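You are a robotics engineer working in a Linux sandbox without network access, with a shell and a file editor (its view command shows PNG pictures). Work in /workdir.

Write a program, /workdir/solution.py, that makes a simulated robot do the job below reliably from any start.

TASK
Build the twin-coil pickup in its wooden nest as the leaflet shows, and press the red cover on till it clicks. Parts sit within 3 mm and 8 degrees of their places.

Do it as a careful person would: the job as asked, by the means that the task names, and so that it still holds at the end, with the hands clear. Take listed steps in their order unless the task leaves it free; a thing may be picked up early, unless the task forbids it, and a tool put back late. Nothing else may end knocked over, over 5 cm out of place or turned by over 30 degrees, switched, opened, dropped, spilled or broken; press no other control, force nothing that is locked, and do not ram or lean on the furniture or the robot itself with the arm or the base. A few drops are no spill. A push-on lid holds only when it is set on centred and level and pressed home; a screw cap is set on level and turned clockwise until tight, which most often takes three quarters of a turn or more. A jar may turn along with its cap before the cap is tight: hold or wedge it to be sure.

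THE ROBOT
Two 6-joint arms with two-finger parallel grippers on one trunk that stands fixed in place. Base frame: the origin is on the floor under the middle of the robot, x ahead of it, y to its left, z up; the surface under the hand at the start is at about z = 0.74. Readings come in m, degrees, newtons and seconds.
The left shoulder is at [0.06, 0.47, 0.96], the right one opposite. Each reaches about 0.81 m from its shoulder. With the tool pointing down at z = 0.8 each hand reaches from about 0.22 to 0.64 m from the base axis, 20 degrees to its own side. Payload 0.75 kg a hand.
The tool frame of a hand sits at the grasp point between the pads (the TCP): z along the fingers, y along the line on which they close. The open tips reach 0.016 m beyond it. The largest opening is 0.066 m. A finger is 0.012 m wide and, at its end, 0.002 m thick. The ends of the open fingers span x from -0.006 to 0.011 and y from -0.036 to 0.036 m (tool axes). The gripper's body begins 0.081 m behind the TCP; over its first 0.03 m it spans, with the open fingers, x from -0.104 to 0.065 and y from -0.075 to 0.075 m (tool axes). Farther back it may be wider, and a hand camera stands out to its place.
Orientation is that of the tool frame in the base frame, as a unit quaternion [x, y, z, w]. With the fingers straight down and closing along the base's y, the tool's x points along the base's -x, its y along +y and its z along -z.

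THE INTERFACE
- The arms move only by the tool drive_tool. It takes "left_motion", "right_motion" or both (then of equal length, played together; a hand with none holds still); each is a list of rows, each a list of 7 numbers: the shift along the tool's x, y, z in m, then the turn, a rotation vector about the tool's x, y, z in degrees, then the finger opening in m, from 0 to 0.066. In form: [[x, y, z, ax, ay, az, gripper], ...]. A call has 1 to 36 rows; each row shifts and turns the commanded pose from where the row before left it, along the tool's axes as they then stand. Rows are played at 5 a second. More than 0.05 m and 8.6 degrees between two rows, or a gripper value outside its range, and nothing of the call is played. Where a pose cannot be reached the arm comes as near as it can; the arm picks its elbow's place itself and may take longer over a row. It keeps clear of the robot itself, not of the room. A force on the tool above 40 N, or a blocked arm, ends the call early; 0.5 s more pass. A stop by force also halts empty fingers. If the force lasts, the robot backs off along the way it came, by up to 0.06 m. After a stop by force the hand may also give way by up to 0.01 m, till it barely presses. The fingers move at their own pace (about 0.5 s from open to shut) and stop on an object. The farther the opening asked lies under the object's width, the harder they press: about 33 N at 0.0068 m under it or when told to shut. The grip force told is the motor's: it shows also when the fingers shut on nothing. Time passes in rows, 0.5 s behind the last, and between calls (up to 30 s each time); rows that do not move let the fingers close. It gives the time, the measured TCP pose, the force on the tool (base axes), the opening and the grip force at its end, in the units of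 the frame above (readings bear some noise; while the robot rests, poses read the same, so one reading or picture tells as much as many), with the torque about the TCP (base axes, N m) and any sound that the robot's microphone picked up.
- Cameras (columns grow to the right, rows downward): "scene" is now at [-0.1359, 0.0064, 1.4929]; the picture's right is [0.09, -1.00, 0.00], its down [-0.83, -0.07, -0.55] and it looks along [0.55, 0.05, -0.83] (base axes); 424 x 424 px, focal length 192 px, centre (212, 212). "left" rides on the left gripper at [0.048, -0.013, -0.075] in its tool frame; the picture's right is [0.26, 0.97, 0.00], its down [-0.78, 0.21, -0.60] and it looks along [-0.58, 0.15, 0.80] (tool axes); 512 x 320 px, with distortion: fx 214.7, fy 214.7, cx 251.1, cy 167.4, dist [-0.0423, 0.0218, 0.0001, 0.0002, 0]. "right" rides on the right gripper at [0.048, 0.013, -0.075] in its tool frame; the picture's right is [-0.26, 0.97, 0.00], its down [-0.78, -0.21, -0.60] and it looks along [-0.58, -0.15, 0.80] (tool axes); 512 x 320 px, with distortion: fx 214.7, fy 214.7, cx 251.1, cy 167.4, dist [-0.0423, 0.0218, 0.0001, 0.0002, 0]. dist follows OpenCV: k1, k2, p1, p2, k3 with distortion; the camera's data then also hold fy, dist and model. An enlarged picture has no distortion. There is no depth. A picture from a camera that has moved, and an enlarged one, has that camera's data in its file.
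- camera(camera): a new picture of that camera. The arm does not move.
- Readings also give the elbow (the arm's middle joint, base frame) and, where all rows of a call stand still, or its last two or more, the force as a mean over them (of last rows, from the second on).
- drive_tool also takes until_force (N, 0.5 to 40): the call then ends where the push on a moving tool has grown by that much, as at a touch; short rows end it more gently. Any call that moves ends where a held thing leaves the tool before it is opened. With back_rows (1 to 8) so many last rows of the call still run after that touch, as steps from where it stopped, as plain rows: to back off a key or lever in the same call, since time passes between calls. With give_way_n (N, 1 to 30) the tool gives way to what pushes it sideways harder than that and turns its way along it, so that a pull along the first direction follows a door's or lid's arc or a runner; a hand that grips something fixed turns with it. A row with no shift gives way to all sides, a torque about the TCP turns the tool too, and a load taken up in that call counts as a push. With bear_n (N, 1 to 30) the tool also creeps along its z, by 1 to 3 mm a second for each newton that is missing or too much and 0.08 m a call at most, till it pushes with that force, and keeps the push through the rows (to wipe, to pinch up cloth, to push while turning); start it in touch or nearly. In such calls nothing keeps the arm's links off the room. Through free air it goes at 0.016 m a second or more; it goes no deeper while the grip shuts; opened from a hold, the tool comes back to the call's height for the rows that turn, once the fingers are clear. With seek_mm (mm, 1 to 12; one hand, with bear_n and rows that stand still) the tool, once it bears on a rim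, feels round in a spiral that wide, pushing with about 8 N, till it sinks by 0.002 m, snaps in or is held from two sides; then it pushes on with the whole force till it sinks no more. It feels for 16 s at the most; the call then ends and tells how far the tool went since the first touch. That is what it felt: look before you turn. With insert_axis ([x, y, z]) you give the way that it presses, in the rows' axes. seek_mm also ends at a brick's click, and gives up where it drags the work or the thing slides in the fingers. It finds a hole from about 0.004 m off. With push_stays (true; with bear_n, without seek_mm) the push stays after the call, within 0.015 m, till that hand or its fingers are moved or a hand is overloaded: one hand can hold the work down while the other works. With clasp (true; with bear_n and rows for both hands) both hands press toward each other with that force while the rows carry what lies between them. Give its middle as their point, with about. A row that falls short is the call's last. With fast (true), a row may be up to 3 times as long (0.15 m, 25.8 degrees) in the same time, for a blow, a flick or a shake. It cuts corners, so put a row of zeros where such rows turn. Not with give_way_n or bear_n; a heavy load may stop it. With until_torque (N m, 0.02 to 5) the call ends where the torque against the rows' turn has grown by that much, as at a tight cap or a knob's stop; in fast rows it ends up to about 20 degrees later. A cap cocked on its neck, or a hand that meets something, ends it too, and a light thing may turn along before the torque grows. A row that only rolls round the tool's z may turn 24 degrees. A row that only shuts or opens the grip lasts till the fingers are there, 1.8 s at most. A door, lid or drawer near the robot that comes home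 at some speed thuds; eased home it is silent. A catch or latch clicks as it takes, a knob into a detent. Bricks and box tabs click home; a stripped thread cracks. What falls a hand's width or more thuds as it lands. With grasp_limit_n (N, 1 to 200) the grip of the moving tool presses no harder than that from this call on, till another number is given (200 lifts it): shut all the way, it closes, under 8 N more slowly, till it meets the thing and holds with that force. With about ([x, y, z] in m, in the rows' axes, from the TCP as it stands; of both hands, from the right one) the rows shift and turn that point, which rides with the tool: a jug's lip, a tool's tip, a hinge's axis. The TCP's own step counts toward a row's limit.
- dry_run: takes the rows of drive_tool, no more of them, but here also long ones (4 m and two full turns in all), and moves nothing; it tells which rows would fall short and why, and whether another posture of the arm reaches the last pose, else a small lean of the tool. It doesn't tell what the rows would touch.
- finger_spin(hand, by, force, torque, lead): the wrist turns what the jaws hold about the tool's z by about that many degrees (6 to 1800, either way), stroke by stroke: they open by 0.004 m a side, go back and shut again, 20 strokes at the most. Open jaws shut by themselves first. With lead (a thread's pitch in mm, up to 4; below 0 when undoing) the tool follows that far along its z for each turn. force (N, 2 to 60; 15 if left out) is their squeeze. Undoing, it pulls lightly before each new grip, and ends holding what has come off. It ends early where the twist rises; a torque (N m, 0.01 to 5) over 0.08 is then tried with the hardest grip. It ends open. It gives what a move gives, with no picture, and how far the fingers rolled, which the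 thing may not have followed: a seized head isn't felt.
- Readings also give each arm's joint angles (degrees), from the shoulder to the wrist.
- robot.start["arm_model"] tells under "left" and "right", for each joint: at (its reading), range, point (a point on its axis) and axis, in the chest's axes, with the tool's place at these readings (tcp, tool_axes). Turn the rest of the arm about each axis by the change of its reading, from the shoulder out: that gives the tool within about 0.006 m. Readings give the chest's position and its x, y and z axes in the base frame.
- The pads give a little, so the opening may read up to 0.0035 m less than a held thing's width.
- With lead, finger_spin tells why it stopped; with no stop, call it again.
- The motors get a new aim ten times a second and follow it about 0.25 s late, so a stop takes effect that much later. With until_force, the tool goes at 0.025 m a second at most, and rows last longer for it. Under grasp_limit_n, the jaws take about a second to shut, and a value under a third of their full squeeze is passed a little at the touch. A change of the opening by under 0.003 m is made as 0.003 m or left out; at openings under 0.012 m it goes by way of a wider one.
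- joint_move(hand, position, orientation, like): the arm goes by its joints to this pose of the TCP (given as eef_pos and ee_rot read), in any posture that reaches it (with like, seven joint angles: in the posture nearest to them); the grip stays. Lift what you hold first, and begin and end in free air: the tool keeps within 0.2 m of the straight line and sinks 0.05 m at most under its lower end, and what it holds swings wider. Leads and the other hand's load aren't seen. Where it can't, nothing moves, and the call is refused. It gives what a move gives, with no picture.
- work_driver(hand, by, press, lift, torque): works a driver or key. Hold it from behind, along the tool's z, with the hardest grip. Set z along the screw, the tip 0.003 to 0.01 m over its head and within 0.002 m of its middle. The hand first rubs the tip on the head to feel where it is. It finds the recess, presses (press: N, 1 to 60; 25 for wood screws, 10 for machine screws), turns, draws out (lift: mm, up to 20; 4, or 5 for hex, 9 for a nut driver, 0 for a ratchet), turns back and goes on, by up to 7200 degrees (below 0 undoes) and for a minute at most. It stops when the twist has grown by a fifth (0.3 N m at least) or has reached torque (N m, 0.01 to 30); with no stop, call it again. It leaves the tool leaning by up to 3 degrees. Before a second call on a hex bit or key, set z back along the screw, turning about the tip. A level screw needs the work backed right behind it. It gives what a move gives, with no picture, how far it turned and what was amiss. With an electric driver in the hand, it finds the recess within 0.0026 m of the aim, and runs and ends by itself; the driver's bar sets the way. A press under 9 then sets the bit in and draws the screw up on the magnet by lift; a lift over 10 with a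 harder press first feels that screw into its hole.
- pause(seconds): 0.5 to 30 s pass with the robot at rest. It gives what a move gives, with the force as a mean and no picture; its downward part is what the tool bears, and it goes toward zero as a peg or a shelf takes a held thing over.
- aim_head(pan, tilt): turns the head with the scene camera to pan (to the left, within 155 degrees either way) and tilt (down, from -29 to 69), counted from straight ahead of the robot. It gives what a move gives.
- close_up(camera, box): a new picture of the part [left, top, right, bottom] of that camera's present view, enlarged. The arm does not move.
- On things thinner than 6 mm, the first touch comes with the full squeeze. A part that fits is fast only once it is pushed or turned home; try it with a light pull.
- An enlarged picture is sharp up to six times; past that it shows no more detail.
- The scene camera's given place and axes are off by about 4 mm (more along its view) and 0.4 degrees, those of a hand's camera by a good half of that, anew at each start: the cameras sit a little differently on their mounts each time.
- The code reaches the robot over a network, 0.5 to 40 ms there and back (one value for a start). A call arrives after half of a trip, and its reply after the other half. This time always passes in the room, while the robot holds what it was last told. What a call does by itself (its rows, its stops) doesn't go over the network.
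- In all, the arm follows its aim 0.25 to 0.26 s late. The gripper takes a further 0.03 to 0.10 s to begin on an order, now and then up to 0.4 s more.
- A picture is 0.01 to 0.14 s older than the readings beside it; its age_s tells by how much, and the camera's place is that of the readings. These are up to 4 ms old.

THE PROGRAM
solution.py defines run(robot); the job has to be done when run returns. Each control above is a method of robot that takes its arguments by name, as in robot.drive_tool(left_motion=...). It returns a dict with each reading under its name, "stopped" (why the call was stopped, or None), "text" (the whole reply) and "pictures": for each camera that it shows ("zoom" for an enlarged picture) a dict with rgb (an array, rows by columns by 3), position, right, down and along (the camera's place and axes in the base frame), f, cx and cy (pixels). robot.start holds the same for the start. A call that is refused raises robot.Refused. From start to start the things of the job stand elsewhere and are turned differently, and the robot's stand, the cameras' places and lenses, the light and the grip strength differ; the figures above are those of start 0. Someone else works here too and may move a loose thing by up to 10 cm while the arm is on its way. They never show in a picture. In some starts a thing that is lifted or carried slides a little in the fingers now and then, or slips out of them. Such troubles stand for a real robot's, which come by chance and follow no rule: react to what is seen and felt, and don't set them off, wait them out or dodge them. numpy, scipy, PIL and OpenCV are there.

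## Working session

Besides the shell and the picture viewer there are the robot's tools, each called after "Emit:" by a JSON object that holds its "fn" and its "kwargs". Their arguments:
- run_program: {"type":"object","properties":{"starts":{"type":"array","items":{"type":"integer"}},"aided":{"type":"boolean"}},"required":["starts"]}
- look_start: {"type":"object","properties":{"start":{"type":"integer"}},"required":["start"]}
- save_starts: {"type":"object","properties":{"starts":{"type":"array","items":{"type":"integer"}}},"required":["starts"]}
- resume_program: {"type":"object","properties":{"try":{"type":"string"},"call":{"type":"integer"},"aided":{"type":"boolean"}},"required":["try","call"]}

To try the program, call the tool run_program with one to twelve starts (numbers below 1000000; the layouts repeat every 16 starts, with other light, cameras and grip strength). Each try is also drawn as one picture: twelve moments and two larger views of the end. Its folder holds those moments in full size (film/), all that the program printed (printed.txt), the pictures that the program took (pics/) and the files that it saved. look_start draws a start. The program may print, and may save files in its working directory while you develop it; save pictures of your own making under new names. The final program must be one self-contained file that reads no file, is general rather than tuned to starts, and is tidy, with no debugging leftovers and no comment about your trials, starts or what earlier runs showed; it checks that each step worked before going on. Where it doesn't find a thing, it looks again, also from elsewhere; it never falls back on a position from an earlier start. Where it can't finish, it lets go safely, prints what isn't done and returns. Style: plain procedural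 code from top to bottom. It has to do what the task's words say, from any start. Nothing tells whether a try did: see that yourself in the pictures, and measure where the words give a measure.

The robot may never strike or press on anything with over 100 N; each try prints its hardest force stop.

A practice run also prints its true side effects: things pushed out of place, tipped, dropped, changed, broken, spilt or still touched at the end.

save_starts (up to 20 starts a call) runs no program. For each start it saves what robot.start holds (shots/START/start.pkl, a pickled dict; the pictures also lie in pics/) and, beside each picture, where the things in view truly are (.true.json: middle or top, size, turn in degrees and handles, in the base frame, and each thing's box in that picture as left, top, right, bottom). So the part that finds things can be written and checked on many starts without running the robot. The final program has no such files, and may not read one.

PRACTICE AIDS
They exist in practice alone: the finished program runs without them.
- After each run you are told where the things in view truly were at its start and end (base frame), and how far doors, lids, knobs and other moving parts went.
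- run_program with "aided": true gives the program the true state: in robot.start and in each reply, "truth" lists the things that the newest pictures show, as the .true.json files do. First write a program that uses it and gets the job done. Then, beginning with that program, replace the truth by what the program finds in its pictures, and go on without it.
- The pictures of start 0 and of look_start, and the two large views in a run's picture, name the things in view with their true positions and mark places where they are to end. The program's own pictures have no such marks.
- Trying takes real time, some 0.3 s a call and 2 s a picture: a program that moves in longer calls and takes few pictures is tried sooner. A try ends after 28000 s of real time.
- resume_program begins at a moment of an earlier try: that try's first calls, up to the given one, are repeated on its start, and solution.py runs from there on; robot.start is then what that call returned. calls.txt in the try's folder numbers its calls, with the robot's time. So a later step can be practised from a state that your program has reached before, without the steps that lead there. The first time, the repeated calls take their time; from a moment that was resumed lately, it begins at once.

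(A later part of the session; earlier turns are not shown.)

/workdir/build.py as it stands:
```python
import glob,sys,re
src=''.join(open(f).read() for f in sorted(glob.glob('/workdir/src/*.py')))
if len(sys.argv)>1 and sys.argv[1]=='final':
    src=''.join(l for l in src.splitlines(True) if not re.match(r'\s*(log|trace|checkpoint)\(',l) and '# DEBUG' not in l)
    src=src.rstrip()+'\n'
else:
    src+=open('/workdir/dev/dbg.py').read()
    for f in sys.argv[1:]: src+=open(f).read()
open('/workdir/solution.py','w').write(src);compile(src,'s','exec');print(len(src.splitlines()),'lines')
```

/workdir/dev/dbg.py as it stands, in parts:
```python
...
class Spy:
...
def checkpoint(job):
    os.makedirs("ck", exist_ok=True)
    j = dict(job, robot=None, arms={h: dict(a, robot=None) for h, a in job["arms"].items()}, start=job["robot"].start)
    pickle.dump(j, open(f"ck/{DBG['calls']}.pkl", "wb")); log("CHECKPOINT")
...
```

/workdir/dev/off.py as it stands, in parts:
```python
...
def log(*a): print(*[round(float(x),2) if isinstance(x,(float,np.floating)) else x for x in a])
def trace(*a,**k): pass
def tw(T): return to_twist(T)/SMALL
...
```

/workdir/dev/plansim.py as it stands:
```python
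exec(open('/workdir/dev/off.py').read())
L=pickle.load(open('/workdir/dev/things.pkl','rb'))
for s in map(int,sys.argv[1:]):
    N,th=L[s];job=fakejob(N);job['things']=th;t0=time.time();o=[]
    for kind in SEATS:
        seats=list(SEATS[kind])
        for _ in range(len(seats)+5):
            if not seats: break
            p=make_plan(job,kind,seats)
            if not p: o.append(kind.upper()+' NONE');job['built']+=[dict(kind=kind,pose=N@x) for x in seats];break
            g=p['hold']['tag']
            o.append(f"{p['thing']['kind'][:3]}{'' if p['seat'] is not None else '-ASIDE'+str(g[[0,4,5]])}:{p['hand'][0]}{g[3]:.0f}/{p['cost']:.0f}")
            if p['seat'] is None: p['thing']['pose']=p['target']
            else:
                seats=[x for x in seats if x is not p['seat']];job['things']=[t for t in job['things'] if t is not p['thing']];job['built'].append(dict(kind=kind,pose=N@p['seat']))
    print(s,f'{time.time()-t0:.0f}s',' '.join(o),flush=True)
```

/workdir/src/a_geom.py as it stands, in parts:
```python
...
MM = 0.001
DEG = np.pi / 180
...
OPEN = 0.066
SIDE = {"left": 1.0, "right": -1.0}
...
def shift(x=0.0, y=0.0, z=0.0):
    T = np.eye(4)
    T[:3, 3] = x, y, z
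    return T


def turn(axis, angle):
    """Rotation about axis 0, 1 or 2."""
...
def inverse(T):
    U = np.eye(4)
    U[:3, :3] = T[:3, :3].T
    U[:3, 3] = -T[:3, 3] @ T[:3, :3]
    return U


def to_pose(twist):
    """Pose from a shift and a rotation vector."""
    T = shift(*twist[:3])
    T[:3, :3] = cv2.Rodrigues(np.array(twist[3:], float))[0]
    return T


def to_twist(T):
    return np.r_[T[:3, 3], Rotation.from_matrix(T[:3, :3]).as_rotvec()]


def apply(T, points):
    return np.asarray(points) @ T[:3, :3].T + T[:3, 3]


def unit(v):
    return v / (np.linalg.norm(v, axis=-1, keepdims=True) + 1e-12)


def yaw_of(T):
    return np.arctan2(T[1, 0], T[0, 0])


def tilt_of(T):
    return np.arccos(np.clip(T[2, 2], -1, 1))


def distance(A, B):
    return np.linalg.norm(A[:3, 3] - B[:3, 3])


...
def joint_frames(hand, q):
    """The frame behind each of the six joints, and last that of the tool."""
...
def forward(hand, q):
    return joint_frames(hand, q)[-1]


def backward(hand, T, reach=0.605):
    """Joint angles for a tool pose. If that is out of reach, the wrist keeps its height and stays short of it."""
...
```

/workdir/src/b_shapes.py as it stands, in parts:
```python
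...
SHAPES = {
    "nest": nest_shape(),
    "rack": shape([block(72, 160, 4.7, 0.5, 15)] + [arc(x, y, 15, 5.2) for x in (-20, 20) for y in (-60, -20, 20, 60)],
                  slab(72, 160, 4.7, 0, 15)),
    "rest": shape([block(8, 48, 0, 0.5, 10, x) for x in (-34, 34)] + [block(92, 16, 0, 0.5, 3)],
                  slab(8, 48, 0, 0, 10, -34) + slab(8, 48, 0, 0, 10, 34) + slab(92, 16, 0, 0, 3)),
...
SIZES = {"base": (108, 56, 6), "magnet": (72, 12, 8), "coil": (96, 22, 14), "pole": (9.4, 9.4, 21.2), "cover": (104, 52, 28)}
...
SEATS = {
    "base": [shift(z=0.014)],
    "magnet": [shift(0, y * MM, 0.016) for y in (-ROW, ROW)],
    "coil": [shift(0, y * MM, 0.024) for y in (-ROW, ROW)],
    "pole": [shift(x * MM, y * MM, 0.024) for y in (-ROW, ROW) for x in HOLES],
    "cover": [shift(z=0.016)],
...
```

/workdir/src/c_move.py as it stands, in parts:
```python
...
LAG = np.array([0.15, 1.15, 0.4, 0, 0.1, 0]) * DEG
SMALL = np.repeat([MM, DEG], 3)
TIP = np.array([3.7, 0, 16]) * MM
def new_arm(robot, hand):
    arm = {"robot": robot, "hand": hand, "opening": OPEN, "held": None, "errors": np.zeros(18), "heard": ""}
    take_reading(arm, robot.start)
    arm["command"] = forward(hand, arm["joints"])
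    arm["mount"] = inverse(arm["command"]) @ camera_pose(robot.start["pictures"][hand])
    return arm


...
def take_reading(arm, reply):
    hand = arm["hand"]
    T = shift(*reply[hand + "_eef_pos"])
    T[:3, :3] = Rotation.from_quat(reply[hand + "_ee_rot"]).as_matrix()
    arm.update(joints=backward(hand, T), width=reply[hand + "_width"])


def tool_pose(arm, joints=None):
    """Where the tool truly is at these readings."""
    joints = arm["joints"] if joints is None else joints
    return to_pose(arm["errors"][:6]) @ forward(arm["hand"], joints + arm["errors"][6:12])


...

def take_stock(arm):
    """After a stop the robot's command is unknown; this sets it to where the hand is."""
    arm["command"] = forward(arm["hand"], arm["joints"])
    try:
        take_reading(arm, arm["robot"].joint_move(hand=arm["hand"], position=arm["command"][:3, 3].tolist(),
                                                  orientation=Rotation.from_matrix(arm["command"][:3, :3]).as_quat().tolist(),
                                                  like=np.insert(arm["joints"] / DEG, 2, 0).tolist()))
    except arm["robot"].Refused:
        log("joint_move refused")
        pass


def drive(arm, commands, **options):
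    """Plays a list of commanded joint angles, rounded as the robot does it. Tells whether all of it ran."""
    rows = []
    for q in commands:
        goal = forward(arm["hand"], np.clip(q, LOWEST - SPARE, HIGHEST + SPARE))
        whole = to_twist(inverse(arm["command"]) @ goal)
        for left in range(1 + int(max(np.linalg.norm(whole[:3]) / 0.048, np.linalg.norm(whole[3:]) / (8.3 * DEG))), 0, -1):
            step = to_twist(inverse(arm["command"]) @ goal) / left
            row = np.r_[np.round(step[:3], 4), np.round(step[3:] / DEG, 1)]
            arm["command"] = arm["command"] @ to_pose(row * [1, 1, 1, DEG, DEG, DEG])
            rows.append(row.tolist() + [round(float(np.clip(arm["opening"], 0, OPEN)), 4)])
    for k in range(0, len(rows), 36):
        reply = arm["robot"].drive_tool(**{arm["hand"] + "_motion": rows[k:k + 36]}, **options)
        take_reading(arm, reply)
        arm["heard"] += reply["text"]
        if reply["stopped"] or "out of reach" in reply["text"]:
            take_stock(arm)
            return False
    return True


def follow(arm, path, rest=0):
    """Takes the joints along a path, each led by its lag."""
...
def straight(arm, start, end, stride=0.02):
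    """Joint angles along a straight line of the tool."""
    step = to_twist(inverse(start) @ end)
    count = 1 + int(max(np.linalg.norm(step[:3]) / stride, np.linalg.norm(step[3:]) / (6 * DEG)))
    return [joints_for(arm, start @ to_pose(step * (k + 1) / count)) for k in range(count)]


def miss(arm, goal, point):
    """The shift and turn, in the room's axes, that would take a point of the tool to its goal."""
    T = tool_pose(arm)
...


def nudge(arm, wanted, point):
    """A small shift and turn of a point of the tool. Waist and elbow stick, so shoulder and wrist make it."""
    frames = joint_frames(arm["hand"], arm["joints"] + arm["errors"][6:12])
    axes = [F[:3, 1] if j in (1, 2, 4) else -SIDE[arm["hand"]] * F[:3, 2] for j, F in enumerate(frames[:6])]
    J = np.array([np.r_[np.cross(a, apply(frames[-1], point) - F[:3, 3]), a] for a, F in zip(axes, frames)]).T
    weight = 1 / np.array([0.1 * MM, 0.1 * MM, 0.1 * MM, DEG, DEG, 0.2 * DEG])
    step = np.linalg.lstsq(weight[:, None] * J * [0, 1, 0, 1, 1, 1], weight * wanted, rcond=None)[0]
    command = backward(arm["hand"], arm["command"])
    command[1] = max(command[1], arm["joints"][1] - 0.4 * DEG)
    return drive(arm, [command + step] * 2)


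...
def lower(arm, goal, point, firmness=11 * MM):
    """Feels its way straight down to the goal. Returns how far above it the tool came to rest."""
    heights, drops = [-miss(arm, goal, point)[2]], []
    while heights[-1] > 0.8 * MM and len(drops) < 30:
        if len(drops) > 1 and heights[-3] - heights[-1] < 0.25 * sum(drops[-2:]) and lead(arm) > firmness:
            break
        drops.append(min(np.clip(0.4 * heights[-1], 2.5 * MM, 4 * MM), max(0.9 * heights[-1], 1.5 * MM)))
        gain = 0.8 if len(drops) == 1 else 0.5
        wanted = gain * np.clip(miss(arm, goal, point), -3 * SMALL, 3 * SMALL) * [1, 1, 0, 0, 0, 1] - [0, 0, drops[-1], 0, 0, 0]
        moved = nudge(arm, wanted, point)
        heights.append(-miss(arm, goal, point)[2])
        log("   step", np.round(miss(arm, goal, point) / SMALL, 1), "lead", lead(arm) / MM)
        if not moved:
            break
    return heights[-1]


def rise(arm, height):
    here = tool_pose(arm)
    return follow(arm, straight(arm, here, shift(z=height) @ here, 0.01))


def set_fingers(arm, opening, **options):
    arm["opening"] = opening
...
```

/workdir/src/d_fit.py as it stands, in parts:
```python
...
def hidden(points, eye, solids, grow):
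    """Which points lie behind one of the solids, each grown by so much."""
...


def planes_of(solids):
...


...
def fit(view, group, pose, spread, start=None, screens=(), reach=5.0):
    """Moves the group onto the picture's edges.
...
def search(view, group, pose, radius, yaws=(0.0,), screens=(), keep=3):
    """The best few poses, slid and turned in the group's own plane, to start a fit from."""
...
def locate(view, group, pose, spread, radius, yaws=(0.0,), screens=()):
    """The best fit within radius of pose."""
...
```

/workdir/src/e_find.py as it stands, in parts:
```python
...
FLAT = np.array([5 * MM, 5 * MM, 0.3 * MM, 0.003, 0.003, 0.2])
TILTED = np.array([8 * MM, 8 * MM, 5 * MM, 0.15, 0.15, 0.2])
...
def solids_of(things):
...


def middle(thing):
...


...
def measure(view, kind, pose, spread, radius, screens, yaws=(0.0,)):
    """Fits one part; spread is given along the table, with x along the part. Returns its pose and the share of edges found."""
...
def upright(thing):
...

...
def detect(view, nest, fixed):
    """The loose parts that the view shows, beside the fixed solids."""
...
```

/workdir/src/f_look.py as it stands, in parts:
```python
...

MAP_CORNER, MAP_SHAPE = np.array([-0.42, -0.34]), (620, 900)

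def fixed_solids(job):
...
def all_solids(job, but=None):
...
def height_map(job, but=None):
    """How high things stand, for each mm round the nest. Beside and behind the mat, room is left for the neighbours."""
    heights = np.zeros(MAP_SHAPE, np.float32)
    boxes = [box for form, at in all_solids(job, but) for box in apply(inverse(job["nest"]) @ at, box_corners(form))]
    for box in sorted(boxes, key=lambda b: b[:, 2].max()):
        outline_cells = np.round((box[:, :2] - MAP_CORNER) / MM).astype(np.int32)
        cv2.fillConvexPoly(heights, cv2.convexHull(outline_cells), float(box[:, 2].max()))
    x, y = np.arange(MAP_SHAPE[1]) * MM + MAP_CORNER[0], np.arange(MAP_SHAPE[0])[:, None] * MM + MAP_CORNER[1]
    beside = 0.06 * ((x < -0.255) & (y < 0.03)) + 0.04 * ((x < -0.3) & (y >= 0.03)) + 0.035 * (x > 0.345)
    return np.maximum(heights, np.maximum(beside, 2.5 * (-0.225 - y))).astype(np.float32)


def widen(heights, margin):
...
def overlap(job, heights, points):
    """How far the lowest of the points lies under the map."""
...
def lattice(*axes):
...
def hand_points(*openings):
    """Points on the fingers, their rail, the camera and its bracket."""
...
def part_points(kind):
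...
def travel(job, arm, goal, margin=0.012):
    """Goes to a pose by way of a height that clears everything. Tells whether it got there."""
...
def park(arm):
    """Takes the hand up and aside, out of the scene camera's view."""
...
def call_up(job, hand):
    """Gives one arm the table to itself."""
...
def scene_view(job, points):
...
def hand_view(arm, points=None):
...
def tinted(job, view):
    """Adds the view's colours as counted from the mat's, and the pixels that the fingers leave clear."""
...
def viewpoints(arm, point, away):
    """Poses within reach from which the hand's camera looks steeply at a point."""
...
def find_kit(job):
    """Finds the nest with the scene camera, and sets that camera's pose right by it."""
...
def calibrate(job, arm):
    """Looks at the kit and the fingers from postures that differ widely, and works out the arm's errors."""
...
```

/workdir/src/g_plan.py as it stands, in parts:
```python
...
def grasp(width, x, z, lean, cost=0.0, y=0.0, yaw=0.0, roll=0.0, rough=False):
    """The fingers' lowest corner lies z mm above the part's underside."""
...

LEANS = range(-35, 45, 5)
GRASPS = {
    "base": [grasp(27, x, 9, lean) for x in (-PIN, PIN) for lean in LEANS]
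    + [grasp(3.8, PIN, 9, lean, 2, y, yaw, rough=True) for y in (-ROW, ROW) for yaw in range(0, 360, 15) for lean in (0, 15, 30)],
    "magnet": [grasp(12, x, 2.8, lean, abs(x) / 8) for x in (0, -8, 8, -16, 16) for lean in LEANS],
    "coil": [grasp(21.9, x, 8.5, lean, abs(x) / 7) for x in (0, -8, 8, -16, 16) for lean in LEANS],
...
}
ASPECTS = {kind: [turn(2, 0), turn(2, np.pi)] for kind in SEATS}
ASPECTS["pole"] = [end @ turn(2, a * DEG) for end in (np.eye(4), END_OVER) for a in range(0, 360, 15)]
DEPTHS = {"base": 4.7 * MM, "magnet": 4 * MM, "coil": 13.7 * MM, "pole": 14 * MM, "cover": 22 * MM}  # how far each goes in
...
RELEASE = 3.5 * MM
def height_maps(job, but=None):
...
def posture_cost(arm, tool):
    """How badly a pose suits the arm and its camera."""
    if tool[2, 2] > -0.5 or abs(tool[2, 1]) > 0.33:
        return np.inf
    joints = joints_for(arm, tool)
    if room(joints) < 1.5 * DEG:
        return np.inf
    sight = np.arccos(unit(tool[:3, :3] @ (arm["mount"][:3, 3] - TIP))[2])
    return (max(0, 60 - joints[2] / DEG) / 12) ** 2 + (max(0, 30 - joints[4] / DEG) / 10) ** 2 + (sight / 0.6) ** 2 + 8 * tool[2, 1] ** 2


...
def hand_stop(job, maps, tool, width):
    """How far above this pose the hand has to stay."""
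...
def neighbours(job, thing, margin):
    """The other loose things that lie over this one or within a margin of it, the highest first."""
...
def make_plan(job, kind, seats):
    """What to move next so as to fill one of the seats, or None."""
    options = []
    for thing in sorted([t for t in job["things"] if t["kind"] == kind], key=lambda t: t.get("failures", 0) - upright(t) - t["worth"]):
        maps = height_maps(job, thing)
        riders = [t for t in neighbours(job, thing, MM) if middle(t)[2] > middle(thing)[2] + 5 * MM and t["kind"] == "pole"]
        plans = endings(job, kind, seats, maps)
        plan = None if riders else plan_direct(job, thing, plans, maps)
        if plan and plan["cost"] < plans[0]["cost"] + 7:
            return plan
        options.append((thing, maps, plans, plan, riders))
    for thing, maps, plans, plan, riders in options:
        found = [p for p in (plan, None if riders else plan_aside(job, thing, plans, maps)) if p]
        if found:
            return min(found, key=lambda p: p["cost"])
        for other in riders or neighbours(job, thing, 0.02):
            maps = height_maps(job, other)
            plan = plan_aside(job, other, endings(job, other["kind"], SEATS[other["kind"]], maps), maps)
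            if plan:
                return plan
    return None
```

View /tmp/m.png

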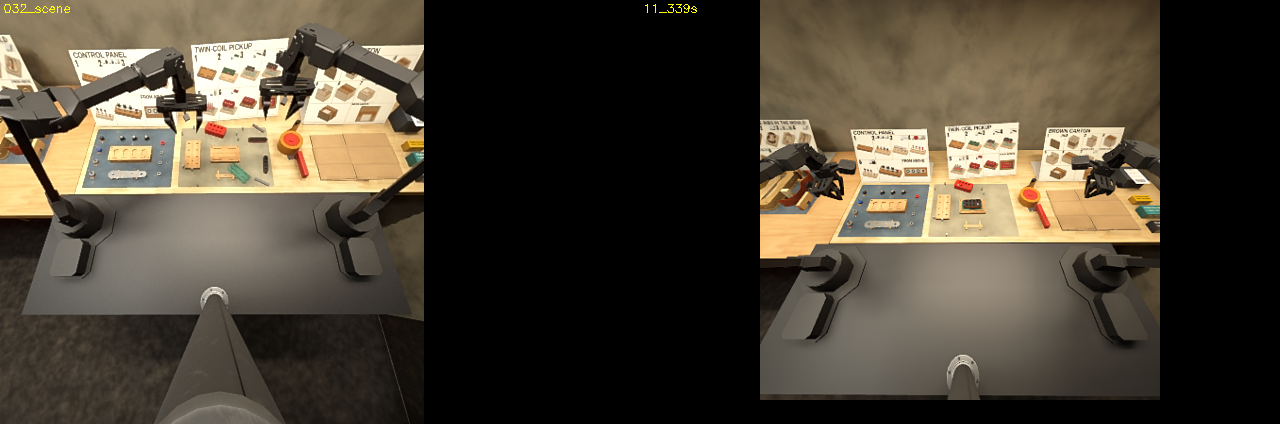

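```bash
cd /workdir
python3 - <<'E'
import re
p='src/f_look.py';s=open(p).read()
s=s.replace('MAP_CORNER, MAP_SHAPE = np.array([-0.42, -0.34]), (620, 900)','MAP_CORNER, MAP_SHAPE = np.array([-0.42, -0.34]), (720, 900)\nSTAND_FRONT, STAND_HEIGHT = 0.195, 0.135')
s=s.replace('''Beside and behind the mat, room is left for the neighbours."""''','''Room is left for the mat's neighbours and the robot's stand."""''')
s=s.replace('''    return np.maximum(heights, np.maximum(beside, 2.5 * (-0.225 - y))).astype(np.float32)''','''    ends = np.maximum(2.5 * (-0.225 - y), STAND_HEIGHT * (job["nest"][0, 3] - y < STAND_FRONT))
    return np.maximum(heights, np.maximum(beside, ends)).astype(np.float32)''')
open(p,'w').write(s)
p='dev/plansim.py';s=open(p).read()
s=s.replace("o.append(kind.upper()+' NONE')","o.append(kind.upper()+' NONE'+str([(np.round(middle(t)/MM),round(yaw_of(t['pose'])/DEG)) for t in job['things'] if t['kind']==kind]))")
s=s.replace("'-ASIDE'+str(g[[0,4,5]])","'-ASIDE'+str(g[[0,4,5]])+str(np.round(middle(p['thing'])/MM))+str(round(yaw_of(p['thing']['pose'])/DEG))")
s=s.replace("    print(s,f'{time.time()-t0:.0f}s',' '.join(o)","    print(s,f'{time.time()-t0:.0f}s',' '.join(x for x in o if 'NONE' in x or 'ASIDE' in x or float(x.split('/')[-1])>3)")
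open(p,'w').write(s)
E
export OMP_NUM_THREADS=1; (python3 dev/plansim.py 0 1 2 3 4 5 6 7 > /tmp/p1 & python3 dev/plansim.py 8 9 10 11 12 13 14 15 > /tmp/p2; wait); cat /tmp/p1 /tmp/p2
```

```text
0 2s pol:r35/4 cov-ASIDE[ 52. -12.  18.][619. -21. 754.]-91:r35/13
1 2s pol:r55/4 pol-ASIDE[9. 0. 0.][496.  -9. 745.]-1:r75/12 pol:l55/4
2 1s 
3 1s coi:r30/5
4 2s 
5 2s COIL NONE[(array([ 568., -121.,  747.]), 111)]
6 2s pol-ASIDE[9. 0. 0.][513. -20. 758.]90:r25/5 mag-ASIDE[12.  0.  0.][496. -27. 744.]-172:r35/17 MAGNET NONE[(array([ 681., -247.,  744.]), 146)] pol:l45/4 COVER NONE[(array([675., -99., 754.]), -88)]
7 2s mag:r35/4 pol:l55/4 cov-ASIDE[52.  0. 18.][598. -61. 754.]99:r35/11
8 2s mag:r40/5
9 2s COIL NONE[(array([ 567., -132.,  747.]), 129)] pol:l55/4 cov-ASIDE[ 52.   0. -12.][577. 146. 754.]-120:l20/8
10 1s 
11 2s bas-ASIDE[ 4. 30.  0.][602. 113. 743.]-100:l30/8 cov-ASIDE[52.  0. 12.][582. -17. 754.]-93:r35/10
12 1s COIL NONE[(array([ 587., -147.,  747.]), 106)]
13 2s pol:r-55/8
14 2s cov-ASIDE[ 52.  12. -18.][590.  -2. 754.]95:l35/15
15 1s 
```

```bash
cd /workdir && python3 - <<'E'
p='src/c_move.py';s=open(p).read()
a=s.index('def take_stock');b=s.index('def drive(')
s=s[:a]+'''def take_stock(arm):
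    """After a stop the robot's command is unknown; this lifts the hand a little and sets the command to where it is."""
    robot, hand = arm["robot"], arm["hand"]
    for _ in range(4):
        row = (0.01 * forward(hand, arm["joints"])[2, :3]).tolist() + [0, 0, 0, round(float(arm["opening"]), 4)]
        take_reading(arm, robot.drive_tool(**{hand + "_motion": [row, row]}))
        T = arm["command"] = forward(hand, arm["joints"])
        try:
            take_reading(arm, robot.joint_move(hand=hand, position=T[:3, 3].tolist(), like=np.insert(arm["joints"] / DEG, 2, 0).tolist(),
                                               orientation=Rotation.from_matrix(T[:3, :3]).as_quat().tolist()))
            return
        except robot.Refused:
            log("joint_move refused")
            continue


'''+s[b:]
s=s.replace('"errors": np.zeros(18), "heard": ""}','"errors": np.zeros(18), "heard": "", "failed": []}')
s=s.replace('SMALL = np.repeat','STIFFNESS = np.array([43, 265, 227, 78, 37, 10])  # N m for each radian\nSMALL = np.repeat')
a=s.index('def nudge');b=s.index('    weight = 1 / np.array([0.1')
s=s[:a]+'''def jacobian(arm, point):
    """How each joint shifts and turns a point of the tool."""
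    frames = joint_frames(arm["hand"], arm["joints"] + arm["errors"][6:12])
    axes = [F[:3, 1] if j in (1, 2, 4) else -SIDE[arm["hand"]] * F[:3, 2] for j, F in enumerate(frames[:6])]
    return np.array([np.r_[np.cross(a, apply(frames[-1], point) - F[:3, 3]), a] for a, F in zip(axes, frames)]).T


def nudge(arm, wanted, point):
    """A small shift and turn of a point of the tool. Waist and elbow stick, so shoulder and wrist make it."""
'''+s[b:]
s=s.replace('weight[:, None] * J * [0, 1, 0, 1, 1, 1]','weight[:, None] * jacobian(arm, point) * [0, 1, 0, 1, 1, 1]')
s=s.replace('''def rise(arm, height):''','''def bear_down(arm, force):
    """Presses straight down with the fingertips, which are in touch already, and eases off again."""
    touch = backward(arm["hand"], arm["command"])
    flex = -force * jacobian(arm, TIP)[2] / STIFFNESS
    return drive(arm, [touch + part * flex for part in np.r_[np.linspace(0, 1, 9), 1, 1, 1, 1, np.linspace(1, 0, 6)]])


def rise(arm, height):''')
s=s.replace('''        if not moved:
            break
    return heights[-1]''','''        if not moved:
            return np.inf
    return heights[-1]''')
s=s.replace('round(float(np.clip(arm["opening"], 0, OPEN)), 4)','round(float(arm["opening"]), 4)')
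open(p,'w').write(s)

p='src/g_plan.py';s=open(p).read()
s=s.replace('''LEANS = range(-35, 45, 5)
''','''def skew_grasps(width, x, z):
    """Rough grasps that reach farther, because the hand need not be square to the part."""
    return [grasp(width, x, z, lean, abs(x) / 30 + (roll / 10) ** 2 + (yaw / 10) ** 2, 0, yaw, roll, True)
            for x, lean, yaw, roll in lattice([-x, 0, x], [-52, -35, 20, 35, 43], [-13, 0, 13], [-18, -12, -6, 0, 6, 12, 18])]


LEANS = range(-35, 45, 5)
''')
a=s.index('    "magnet": [grasp(12');b=s.index('ASPECTS = {')
s=s[:a]+'''    "magnet": [grasp(12, x, z, lean, abs(x) / 8 + z - 3.2) for x in (0, -8, 8, -16, 16) for z in (3.2, 4.4) for lean in LEANS]
    + skew_grasps(12, 20, 1.5),
    "coil": [grasp(21.9, x, 8.5, lean, abs(x) / 7) for x in (0, -8, 8, -16, 16) for lean in LEANS] + skew_grasps(21.9, 20, 2),
    "pole": [grasp(9.4, 0, 9.5, lean) for lean in range(-55, 60, 5)]
    + [grasp(9.4, 0, 10.6, lean, rough=True) for lean in (65, 75, 90, 105, 115)],
    "cover": [grasp(51.9, x, 9, lean, abs(x) / 15) for x in (0, -12, 12, -24, 24) for lean in LEANS] + skew_grasps(51.9, 32, 3),
}
'''+s[b:]
s=s.replace('''    return (max(0, 60 - joints[2] / DEG) / 12) ** 2 + (max(0, 30 - joints[4] / DEG) / 10) ** 2 + (sight / 0.6) ** 2 + 8 * tool[2, 1] ** 2''',
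'''    strain = (max(0, 60 - joints[2] / DEG) / 12) ** 2 + (max(0, 30 - joints[4] / DEG) / 10) ** 2
    failures = sum(distance(T, tool) < 0.015 and np.abs(T - tool).max() < 0.2 for T in arm["failed"])
    return strain + (sight / 0.6) ** 2 + 8 * tool[2, 1] ** 2 + failures ** 2''')
s=s.replace('"""How badly a pose suits the arm and its camera."""','"""How badly a pose suits the arm and its camera, counting its failures there."""')
s=s.replace('t.get("failures", 0) - upright(t) - t["worth"]','-t["worth"] - upright(t)')
open(p,'w').write(s)
E
cat > src/h_work.py <<'E'

# ---------------------------------------------------------------- keeping track of the loose parts

def twins(job, thing):
    return [t for t in job["things"] if t["kind"] == thing["kind"] and np.linalg.norm(middle(t) - middle(thing)) < 9 * MM]


def forget(job, *things):
    job["things"] = [t for t in job["things"] if all(t is not thing for thing in things)]


def note_things(job, view):
    """Adds the loose parts that a view shows."""
    found = detect(tinted(job, view), job["nest"], fixed_solids(job))
    trace("survey", view, solids_of(found), np.eye(4))
    for thing in found:
        if all(t["worth"] < thing["worth"] for t in twins(job, thing)):
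            forget(job, *twins(job, thing))
            job["things"].append(thing)


def survey(job):
    """Looks over the whole kit with the scene camera. Of what was known, it keeps only what is hidden from there."""
    for arm in job["arms"].values():
        park(arm)
    known, job["things"] = job["things"], []
    for x, y in lattice([-0.12, 0.17], [-0.08, 0.07]):
        note_things(job, scene_view(job, apply(job["nest"], lattice([x - 0.18, x + 0.18], [y - 0.1, y + 0.1], [0]))))
    screens, eye = planes_of(all_solids(job)), job["scene pose"][:3, 3]
    job["things"] += [t for t in known if not twins(job, t) and hidden(middle(t)[None], eye, screens, 0)[0]]
    log("survey", [(t["kind"][:3], np.round(middle(t) / MM).astype(int).tolist(), round(float(t["worth"]), 2)) for t in job["things"]])


def all_found(job):
    kinds = [t["kind"] for t in job["things"] + job["built"]]
    return all(kinds.count(kind) >= len(SEATS[kind]) for kind in SEATS)


def look_down(job, point):
    """Notes what a hand's camera shows from as nearly over a point as it can get."""
    hand = "left" if point[1] > 0 else "right"
    arm = call_up(job, hand)
    inward = unit(np.array([0.06, 0.47 * SIDE[hand], point[2]]) - point)
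    for back in np.arange(0, 0.3, 0.03):
        poses = viewpoints(arm, point + back * inward, 0.19)
        if poses:
            arm["opening"] = OPEN
            travel(job, arm, min(poses, key=lambda T: posture_cost(arm, T)), 0.03)
            note_things(job, hand_view(arm))
            return


def search_by_hand(job, done):
    """Looks behind the cover and then over the rest of the mat, until done tells that it is enough."""
    spots = [middle(t) + [0.03, 0, 0] for t in job["things"] if t["kind"] == "cover"]
    for x, y in [(0.17, -0.12), (0.03, -0.12), (-0.13, -0.12), (0, 0), (0.22, 0.05), (0.08, 0.12), (-0.1, 0.12), (-0.17, 0)]:
        spots.append(apply(job["nest"], (x, y, 0)))
    for spot in spots:
        if done():
            return
        look_down(job, spot)
        log("by hand", spot / MM, len(job["things"]))


def surroundings(kind, pose, margin):
    return (apply(pose, part_points(kind))[:, None] + lattice([-margin, margin], [-margin, margin], [0])).reshape(-1, 3)


# ---------------------------------------------------------------- picking

def hover(job, arm, tool):
    """Goes to where the hand is clear above a pose, even if it arrives a little off."""
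    height = max(0, overlap(job, widen(height_map(job), 5 * MM), apply(tool, hand_points(arm["opening"]))))
    return travel(job, arm, shift(z=max(height + 11 * MM, 18 * MM)) @ tool)


def check_thing(job, arm, thing):
    """Measures a loose part with the hand's camera. Tells whether it is there."""
    kind, screens = thing["kind"], all_solids(job, thing)
    view = hand_view(arm, surroundings(kind, thing["pose"], 0.02))
    flat = kind == "pole" or (tilt_of(thing["pose"]) < DEG and kind != "base")
    spread = FLAT * [1, 1, 1.5, 1, 1, 0.01 if kind == "pole" and upright(thing) else 1] if flat else TILTED
    pose, share = measure(view, kind, thing["pose"], spread, 6 * MM, screens, (-0.06, 0, 0.06))
    trace("check_" + kind, view, [(SHAPES[kind], np.eye(4))], pose, share, screens, prior=thing["pose"])
    log("check", kind, share, tw(inverse(thing["pose"]) @ pose))
    thing["pose"] = pose
    return share > 0.5


def grip(arm, plan, goal):
    """Lowers the open fingers round a part and shuts them. Tells whether they hold it."""
    hold = plan["hold"]
    short = lower(arm, goal, TIP)
    before = miss(arm, goal, TIP)  # DEBUG
    if short < 2.5 * MM:
        set_fingers(arm, 0)
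    log("grip", short / MM, "width", arm["width"] / MM, before[:3] / MM, miss(arm, goal, TIP) / SMALL)
    if short >= 2.5 * MM or not -min(4.5 * MM, 0.7 * hold["width"]) < arm["width"] - hold["width"] < (3 + 3 * hold["rough"]) * MM:
        set_fingers(arm, plan["opening"])
        return False
    off = to_twist(shift(*-TIP) @ inverse(tool_pose(arm)) @ goal @ shift(*TIP)) * [1, 0, 1, 0, 1, 0]
    pose = shift(*TIP) @ to_pose(off) @ shift(*-TIP) @ inverse(hold["tool"])
    arm["held"] = {"kind": plan["thing"]["kind"], "pose": pose, "width": arm["width"]}
    return True


def pick(job, arm, plan):
    """Takes the plan's part, unless it lies otherwise than planned. Tells whether the hand now holds it."""
    thing = plan["thing"]
    arm["opening"] = plan["opening"]
    expected = thing["pose"] @ plan["aspect"] @ plan["hold"]["tool"]
    if hover(job, arm, expected):
        if not check_thing(job, arm, thing):
            forget(job, thing)
            survey(job)
        else:
            goal = thing["pose"] @ plan["aspect"] @ plan["hold"]["tool"]
            if np.abs(to_twist(inverse(expected) @ goal) / SMALL).max() < 4 and grip(arm, plan, goal):
                forget(job, thing)
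                return True
    arm["failed"].append(expected)
    return False


def holds(arm):
    return arm["width"] > max(0.5 * arm["held"]["width"], arm["held"]["width"] - 8 * MM)


def let_go(arm, extra):
    set_fingers(arm, min(OPEN, arm["held"]["width"] + extra + 2 * MM))
    arm["held"] = None
    rise(arm, 0.035)


def put_down(job, arm, target):
    """Sets the held part down loose."""
    held = arm["held"]
    goal = target @ inverse(held["pose"])
    if travel(job, arm, shift(z=0.014) @ goal):
        lower(arm, shift(z=-MM) @ goal, TIP)
    kept = holds(arm)
    log("put down", kept, miss(arm, goal, TIP) / SMALL, arm["width"] / MM)
    trace("aside_" + held["kind"], hand_view(arm, surroundings(held["kind"], target, 0.02)), [(SHAPES[held["kind"]], held["pose"])], tool_pose(arm))
    let_go(arm, 0.012)
    if kept:
        job["things"].append({"kind": held["kind"], "pose": target, "worth": 1.0})
    else:
        survey(job)


# ---------------------------------------------------------------- fitting the parts together

IN_HAND = np.array([2 * MM, 0.5 * MM, 1 * MM, 0.02, 0.06, 0.02])
IN_SEAT = np.array([1 * MM, 1 * MM, 0.4 * MM, 0.003, 0.003, 0.015])
ON_SEAT = np.array([3 * MM, 3 * MM, 4 * MM, 0.04, 0.08, 0.06])
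TAKERS = {"base": "nest", "magnet": "base", "coil": "base", "pole": "coil", "cover": "base"}


def check_held(arm, view):
    """Measures how the part sits in the fingers."""
    held = arm["held"]
    pinch = shift(*apply(inverse(held["pose"]), TIP))
    group = [(SHAPES[held["kind"]], inverse(pinch))]
    pose, share, _ = locate(view, group, view["tool"] @ held["pose"] @ pinch, IN_HAND, 3 * MM)
    trace("held_" + held["kind"], view, group, pose, share, prior=view["tool"] @ held["pose"] @ pinch)
    log("held", share, tw(inverse(view["tool"] @ held["pose"] @ pinch) @ pose))
    if share > 0.4:
        held["pose"] = inverse(view["tool"]) @ pose @ inverse(pinch)


def seat_shift(job, view, kind, pose):
    """How the thing that takes a part at this pose stands, against where it should."""
    stack = [{"kind": "nest", "pose": job["nest"]}] + job["built"]
    taker = min([t for t in stack if t["kind"] == TAKERS[kind]], key=lambda t: distance(t["pose"], pose))
    group = [(SHAPES[taker["kind"]], np.eye(4))]
    screens = solids_of([t for t in stack if t is not taker]) + [(SHAPES[kind], pose)]
    seen, share, _ = locate(view, group, taker["pose"], IN_SEAT, 2 * MM, screens=screens)
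    trace("seat_" + taker["kind"], view, group, seen, share, screens, prior=taker["pose"])
    log("seat", taker["kind"], share, tw(inverse(taker["pose"]) @ seen))
    return seen @ inverse(taker["pose"]) if share > 0.4 else np.eye(4)


def insert(job, arm, seat):
    """Lowers the held part into its seat, lifting it and looking again if it catches. Tells whether it went in."""
    held, kind, target = arm["held"], arm["held"]["kind"], seat
    for attempt in range(9):
        arrived = travel(job, arm, shift(z=DEPTHS[kind] + (18 if kind == "cover" else 12) * MM) @ target @ inverse(held["pose"]))
        if not arrived or not holds(arm):
            return False
        view = hand_view(arm, np.vstack([surroundings(kind, target, 0.02), apply(tool_pose(arm) @ held["pose"], part_points(kind))]))
        check_held(arm, view)
        target = seat_shift(job, view, kind, view["tool"] @ held["pose"]) @ seat
        foot, to_tool = held["pose"][:3, 3], inverse(held["pose"])
        goal = target @ to_tool
        stop = hand_stop(job, height_maps(job), goal, arm["width"])
        if kind == "magnet":  # it dips one end into the slot, and slides that up to the slot's end
            lower(arm, target @ shift(2 * MM, 0, 2.3 * MM) @ to_tool, foot)
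            goal = target @ shift(x=-1.2 * MM) @ to_tool
            nudge(arm, miss(arm, goal, foot) * [1, 1, 0, 0, 0, 0], foot)
        short = stop + lower(arm, shift(z=stop) @ goal, foot)
        log("insert", kind, attempt, "short", short / MM, "stop", stop / MM, "width", arm["width"] / MM)
        trace("down_" + kind, hand_view(arm, surroundings(kind, target, 0.02)), [(SHAPES[kind], held["pose"])], tool_pose(arm))
        if short < ENTERED[kind]:
            return True
    return False


ENTERED = {"base": 2.6 * MM, "magnet": 2.9 * MM, "coil": 8.5 * MM, "pole": 9 * MM, "cover": 6 * MM}  # from this height on, a part is in


def check_seat(job, arm, kind, seat):
    """Measures a part against the thing that takes it, from two sides. Returns its pose, or None if it is not there."""
    group, screens, prior = [(SHAPES[kind], np.eye(4))], fixed_solids(job), np.diag(ON_SEAT ** -2)
    depth, slope = DEPTHS[kind], DEPTHS[kind] / (max(SIZES[kind][0], 72) * MM)
    starts = [seat, seat @ shift(z=depth)] + [seat @ shift(z=depth / 2) @ turn(1, s * slope) for s in (1, -1)]
    above, weight, pull = tool_pose(arm), prior, np.zeros(6)
    arm["opening"] = min(OPEN, SIZES[kind][1] * MM + 0.035)
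    for step in (0.0,) if kind == "pole" else (0.0, -0.045):
        follow(arm, straight(arm, tool_pose(arm), shift(step, 0, 0.01) @ above), rest=1)
        view = hand_view(arm, surroundings(kind, seat, 0.02))
        view["pose"] = inverse(seat_shift(job, view, kind, seat)) @ view["pose"]
        pose, share, information = max([fit(view, group, seat, ON_SEAT, T, screens) for start in starts
                                        for T in [start] + search(view, group, start, 4 * MM, screens=screens, keep=1)], key=lambda f: f[1])
        trace("after_" + kind, view, group, pose, share, screens, prior=seat)
        log("after", kind, share, tw(inverse(seat) @ pose))
        if share > 0.5:
            weight, pull = weight + information, pull + (information + prior) @ to_twist(inverse(seat) @ pose)
    return seat @ to_pose(np.linalg.solve(weight, pull)) if pull.any() else None


def proudness(kind, pose, seat):
    """How far the higher end of a part stands above its seat."""
    half = SIZES[kind][0] / 2 * MM
    return apply(inverse(seat) @ pose, [(-half, 0, 0), (half, 0, 0)])[:, 2].max()


def press(job, arm, kind, pose, x, forces):
    """Presses on top of a part with the shut fingers, harder and harder. Tells whether it clicked."""
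    tools = [pose @ shift(x=x) @ aspect @ grasp(0, 0, SIZES[kind][2], lean)["tool"] for aspect in ASPECTS["pole"] for lean in range(0, 45, 5)]
    tool = min(tools, key=lambda T: posture_cost(arm, T) + 10 * T[2, 2] + abs(T[:3, 1] @ pose[:3, 0]))
    arm.update(opening=0, heard="")
    if travel(job, arm, shift(z=0.014) @ tool):
        lower(arm, shift(z=-0.02) @ tool, TIP)
        for force in forces:
            log("press", force, miss(arm, tool, TIP) / SMALL, "click" in arm["heard"])
            if "click" in arm["heard"] or not bear_down(arm, force):
                break
        log("pressed", miss(arm, tool, TIP) / SMALL, "click" in arm["heard"])
        rise(arm, 0.035)
    return "click" in arm["heard"]


def fit_part(job, arm, plan):
    """Brings the held part to its seat and sees whether it sits there."""
    kind, seat = plan["thing"]["kind"], job["nest"] @ plan["seat"]
    target = plan["target"] @ turn(1, -3.5 * DEG * (kind == "magnet"))
    if not insert(job, arm, target) and holds(arm):
        arm["failed"].append(plan["target"] @ plan["hold"]["tool"])
        return put_down(job, arm, plan["thing"]["pose"] @ plan["aspect"])
    near = np.linalg.norm((tool_pose(arm) @ arm["held"]["pose"] - seat)[:2, 3]) < 0.02
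    let_go(arm, RELEASE)
    pose = check_seat(job, arm, kind, seat) if near else None
    if pose is None:
        return survey(job)
    log("SEATED", kind, proudness(kind, pose, seat) / MM, tw(inverse(seat) @ pose))
    if kind == "cover":
        press(job, arm, kind, pose, 0, (10, 18, 26, 33))
        pose = check_seat(job, arm, kind, seat)
        log("SEATED", kind, proudness(kind, pose, seat) / MM, tw(inverse(seat) @ pose))
    if proudness(kind, pose, seat) < (4 if kind == "pole" else 2) * MM:
        job["built"].append({"kind": kind, "pose": seat})
    else:
        job["things"].append({"kind": kind, "pose": pose, "worth": 2.0})


def empty_seats(job, kind):
    filled = [t["pose"] for t in job["built"] if t["kind"] == kind]
    return [seat for seat in SEATS[kind] if all(distance(job["nest"] @ seat, T) > 3 * MM for T in filled)]


def fill_seats(job, kind):
    """One step of the leaflet. Tells whether it is done."""
    fruitless = 0
    for _ in range(2 * len(SEATS[kind]) + 14):
        seats = empty_seats(job, kind)
        if not seats or fruitless == 2:
            break
        checkpoint(job)
        plan = make_plan(job, kind, seats)
        if not plan:
            fruitless += 1
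            survey(job)
            search_by_hand(job, lambda: make_plan(job, kind, seats))
            continue
        fruitless = 0
        arm = call_up(job, plan["hand"])
        log("PLAN", plan["thing"]["kind"], np.round(middle(plan["thing"]) / MM), plan["hand"], plan["hold"]["tag"], "cost", plan["cost"], "aside" if plan["seat"] is None else plan["seat"][:2, 3] / MM)
        if not pick(job, arm, plan):
            continue
        if plan["seat"] is None:
            put_down(job, arm, plan["target"])
        else:
            fit_part(job, arm, plan)
    return not empty_seats(job, kind)


def build(job):
    for kind in SEATS:
        if not fill_seats(job, kind):
            print("Not done:", kind)
            break
    for arm in job["arms"].values():
        park(arm)


def run(robot):
    robot = Spy(robot)  # DEBUG
    job = {"robot": robot, "arms": {hand: new_arm(robot, hand) for hand in SIDE}, "things": [], "built": []}
    for arm in job["arms"].values():
        park(arm)
    find_kit(job)
    log("nest", tw(job["nest"]))
    survey(job)
    for hand in SIDE:
        calibrate(job, call_up(job, hand))
    search_by_hand(job, lambda: all_found(job))
    build(job)
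E
python3 build.py; export OMP_NUM_THREADS=1; (python3 dev/plansim.py 0 1 2 3 4 5 6 7 > /tmp/p1 & python3 dev/plansim.py 8 9 10 11 12 13 14 15 > /tmp/p2; wait); cat /tmp/p1 /tmp/p2
```

```text
1547 lines
0 2s pol:r35/4 cov-ASIDE[ 52. -13.  18.][619. -21. 754.]-91:r35/13
1 2s pol:r55/4 pol-ASIDE[9. 0. 0.][496.  -9. 745.]-1:r75/12 pol:l55/4
2 1s 
3 1s coi:r30/5
4 2s 
5 2s coi-ASIDE[22.  0. 12.][ 568. -121.  747.]111:r20/7
6 3s mag-ASIDE[12.  0. -6.][ 681. -247.  744.]146:r35/7 pol-ASIDE[9. 0. 0.][513. -20. 758.]90:r25/5 mag-ASIDE[12.  0.  0.][496. -27. 744.]-172:r35/7 pol:l45/4 COVER NONE[(array([675., -99., 754.]), -88)]
7 2s mag:r35/4 pol:l55/4 cov-ASIDE[ 52. -13.   6.][598. -61. 754.]99:r35/10
8 2s mag:r40/5
9 2s coi-ASIDE[ 22.   0. -12.][ 567. -132.  747.]129:r20/8 pol:l55/4 cov-ASIDE[ 52.   0. -12.][577. 146. 754.]-120:l20/8
10 1s 
11 2s bas-ASIDE[ 4. 30.  0.][602. 113. 743.]-100:l30/8 cov-ASIDE[52.  0.  6.][582. -17. 754.]-93:r43/9
12 2s coi-ASIDE[22.  0. 12.][ 587. -147.  747.]106:r20/7
13 2s pol:r-55/8
14 2s cov-ASIDE[52. 13.  0.][590.  -2. 754.]95:l43/11
15 2s 
```

```bash
cd /workdir && cat > dev/o.sh <<'E'
#!/bin/bash
# o.sh RUN [pattern] : compact view of a run's log
for d in /workdir/runs/$1*; do echo "== $(basename $d)"; grep -E "${2:-PLAN|insert|SEATED|REPLY|press|refused|by hand|put down}" $d/out.txt | sed -E 's/ +/ /g; s/\[ /[/g' | cut -c1-${3:-150}; tail -3 $d/printed.txt | cut -c1-200; done
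E
chmod +x dev/o.sh
```

```text
(no output)
```

Emit:
{"fn": "run_program", "kwargs": {"starts": [4,2], "aided": true}}

```text
start 4: the program ran to its end; ended at 692 s after 425 calls; force stops 1, the hardest at 40 N; side effects: none; picture: runs/021_start4/film.png
truly, at the start (base frame, m): green pickup base middle [0.323, -0.119, 0.759], turned 45.0 degrees; grey bar magnet middle [0.595, -0.233, 0.744], turned 47.0 degrees; wound coil middle [0.37, -0.245, 0.747], turned -5.0 degrees; grey bar magnet middle [0.278, -0.22, 0.744], turned -120.0 degrees; wound coil middle [0.516, -0.22, 0.747], turned -91.0 degrees; steel pole piece middle [0.555, -0.118, 0.75], turned -84.0 degrees; steel pole piece middle [0.6, 0.1, 0.75], turned -149.0 degrees; steel pole piece middle [0.358, 0.144, 0.75], turned -160.0 degrees; steel pole piece middle [0.588, -0.151, 0.75], turned -1.0 degrees; steel pole piece middle [0.343, 0.1, 0.75], turned 112.0 degrees; steel pole piece middle [0.558, 0.159, 0.75], turned 118.0 degrees; steel pole piece middle [0.52, -0.124, 0.75], turned -28.0 degrees; red pickup cover middle [0.574, -0.011, 0.754], turned -112.0 degrees; silver knurled nut middle [0.325, 0.255, 0.744], turned -90.0 degrees; silver knurled nut middle [0.385, 0.255, 0.744], turned -90.0 degrees; silver knurled nut middle [0.445, 0.255, 0.744], turned -90.0 degrees
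truly, at the end (base frame, m): green pickup base middle [0.429, -0.055, 0.766], turned -90.0 degrees; wound coil middle [0.441, -0.056, 0.771], turned -90.0 degrees; wound coil middle [0.417, -0.056, 0.771], turned -90.0 degrees; steel pole piece middle [0.417, -0.065, 0.774], turned -145.0 degrees; steel pole piece middle [0.417, -0.027, 0.774], turned 165.0 degrees; steel pole piece middle [0.441, -0.046, 0.774], turned -165.0 degrees; steel pole piece middle [0.441, -0.065, 0.774], turned -147.0 degrees; steel pole piece middle [0.417, -0.084, 0.774], turned -92.0 degrees; steel pole piece middle [0.417, -0.046, 0.774], turned 64.0 degrees; steel pole piece middle [0.442, -0.027, 0.774], turned 135.0 degrees; red pickup cover middle [0.429, -0.055, 0.77], turned -90.0 degrees; tapered control panel middle [0.32, 0.4, 0.751], turned -90.0 degrees; brown carton left bottom flap middle [0.328, -0.565, 0.748], turned to 0.0 degrees (shut 90.0, open 0.0); brown carton front bottom flap middle [0.324, -0.595, 0.742], turned to 0.0 degrees (shut 90.0, open 0.0); brown carton left wall middle [0.415, -0.565, 0.748], turned to 2.0 degrees (shut 90.0, open 0.0); red tape gun middle [0.439, -0.378, 0.769], turned 5.0 degrees
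truly, parts that move: brown carton left bottom flap turns from 90 (shut) to 0 (open) degrees: 0 at the start, 0 to 0 on the way, 0 at the end; brown carton front bottom flap turns from 90 (shut) to 0 (open) degrees: 0 at the start, 0 to 0 on the way, 0 at the end; brown carton left wall turns from 90 (shut) to 0 (open) degrees: 2 at the start, 2 to 2 on the way, 2 at the end

start 2: the program ran to its end; ended at 693 s after 355 calls; force stops 0; side effects: none; picture: runs/021_start2/film.png
truly, at the start (base frame, m): green pickup base middle [0.341, 0.024, 0.757], turned -94.0 degrees; grey bar magnet middle [0.629, -0.087, 0.744], turned 55.0 degrees; wound coil middle [0.388, -0.155, 0.747], turned 150.0 degrees; grey bar magnet middle [0.638, -0.214, 0.744], turned 67.0 degrees; wound coil middle [0.549, -0.181, 0.747], turned 152.0 degrees; steel pole piece middle [0.536, 0.179, 0.75], turned -156.0 degrees; steel pole piece middle [0.624, 0.125, 0.75], turned 26.0 degrees; steel pole piece middle [0.633, -0.038, 0.75], turned 166.0 degrees; steel pole piece middle [0.433, 0.171, 0.75], turned -38.0 degrees; steel pole piece middle [0.576, 0.209, 0.75], turned 84.0 degrees; steel pole piece middle [0.412, 0.054, 0.75], turned 154.0 degrees; steel pole piece middle [0.394, -0.003, 0.75], turned 174.0 degrees; red pickup cover middle [0.615, 0.043, 0.754], turned -68.0 degrees; silver knurled nut middle [0.375, 0.255, 0.744], turned -90.0 degrees; silver knurled nut middle [0.435, 0.255, 0.744], turned -90.0 degrees; silver knurled nut middle [0.495, 0.255, 0.744], turned -90.0 degrees
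truly, at the end (base frame, m): green pickup base middle [0.481, -0.054, 0.766], turned -90.0 degrees; grey bar magnet middle [0.492, -0.054, 0.76], turned 90.0 degrees; wound coil middle [0.388, -0.155, 0.747], turned 150.0 degrees; grey bar magnet middle [0.469, -0.054, 0.76], turned 90.0 degrees; wound coil middle [0.549, -0.181, 0.747], turned 152.0 degrees; steel pole piece middle [0.536, 0.179, 0.75], turned -156.0 degrees; steel pole piece middle [0.624, 0.125, 0.75], turned 26.0 degrees; steel pole piece middle [0.306, 0.139, 0.75], turned 91.0 degrees; steel pole piece middle [0.433, 0.171, 0.75], turned -38.0 degrees; steel pole piece middle [0.576, 0.209, 0.75], turned 84.0 degrees; steel pole piece middle [0.412, 0.054, 0.75], turned 154.0 degrees; steel pole piece middle [0.394, -0.003, 0.75], turned 174.0 degrees; red pickup cover middle [0.615, 0.043, 0.754], turned -68.0 degrees; tapered control panel middle [0.37, 0.4, 0.751], turned -90.0 degrees; brown carton left bottom flap middle [0.378, -0.565, 0.748], turned to 0.0 degrees (shut 90.0, open 0.0); brown carton front bottom flap middle [0.374, -0.595, 0.742], turned to 0.0 degrees (shut 90.0, open 0.0)
truly, parts that move: brown carton left bottom flap turns from 90 (shut) to 0 (open) degrees: 0 at the start, 0 to 0 on the way, 0 at the end; brown carton front bottom flap turns from 90 (shut) to 0 (open) degrees: 0 at the start, 0 to 0 on the way, 0 at the end
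Not done: magnet
```

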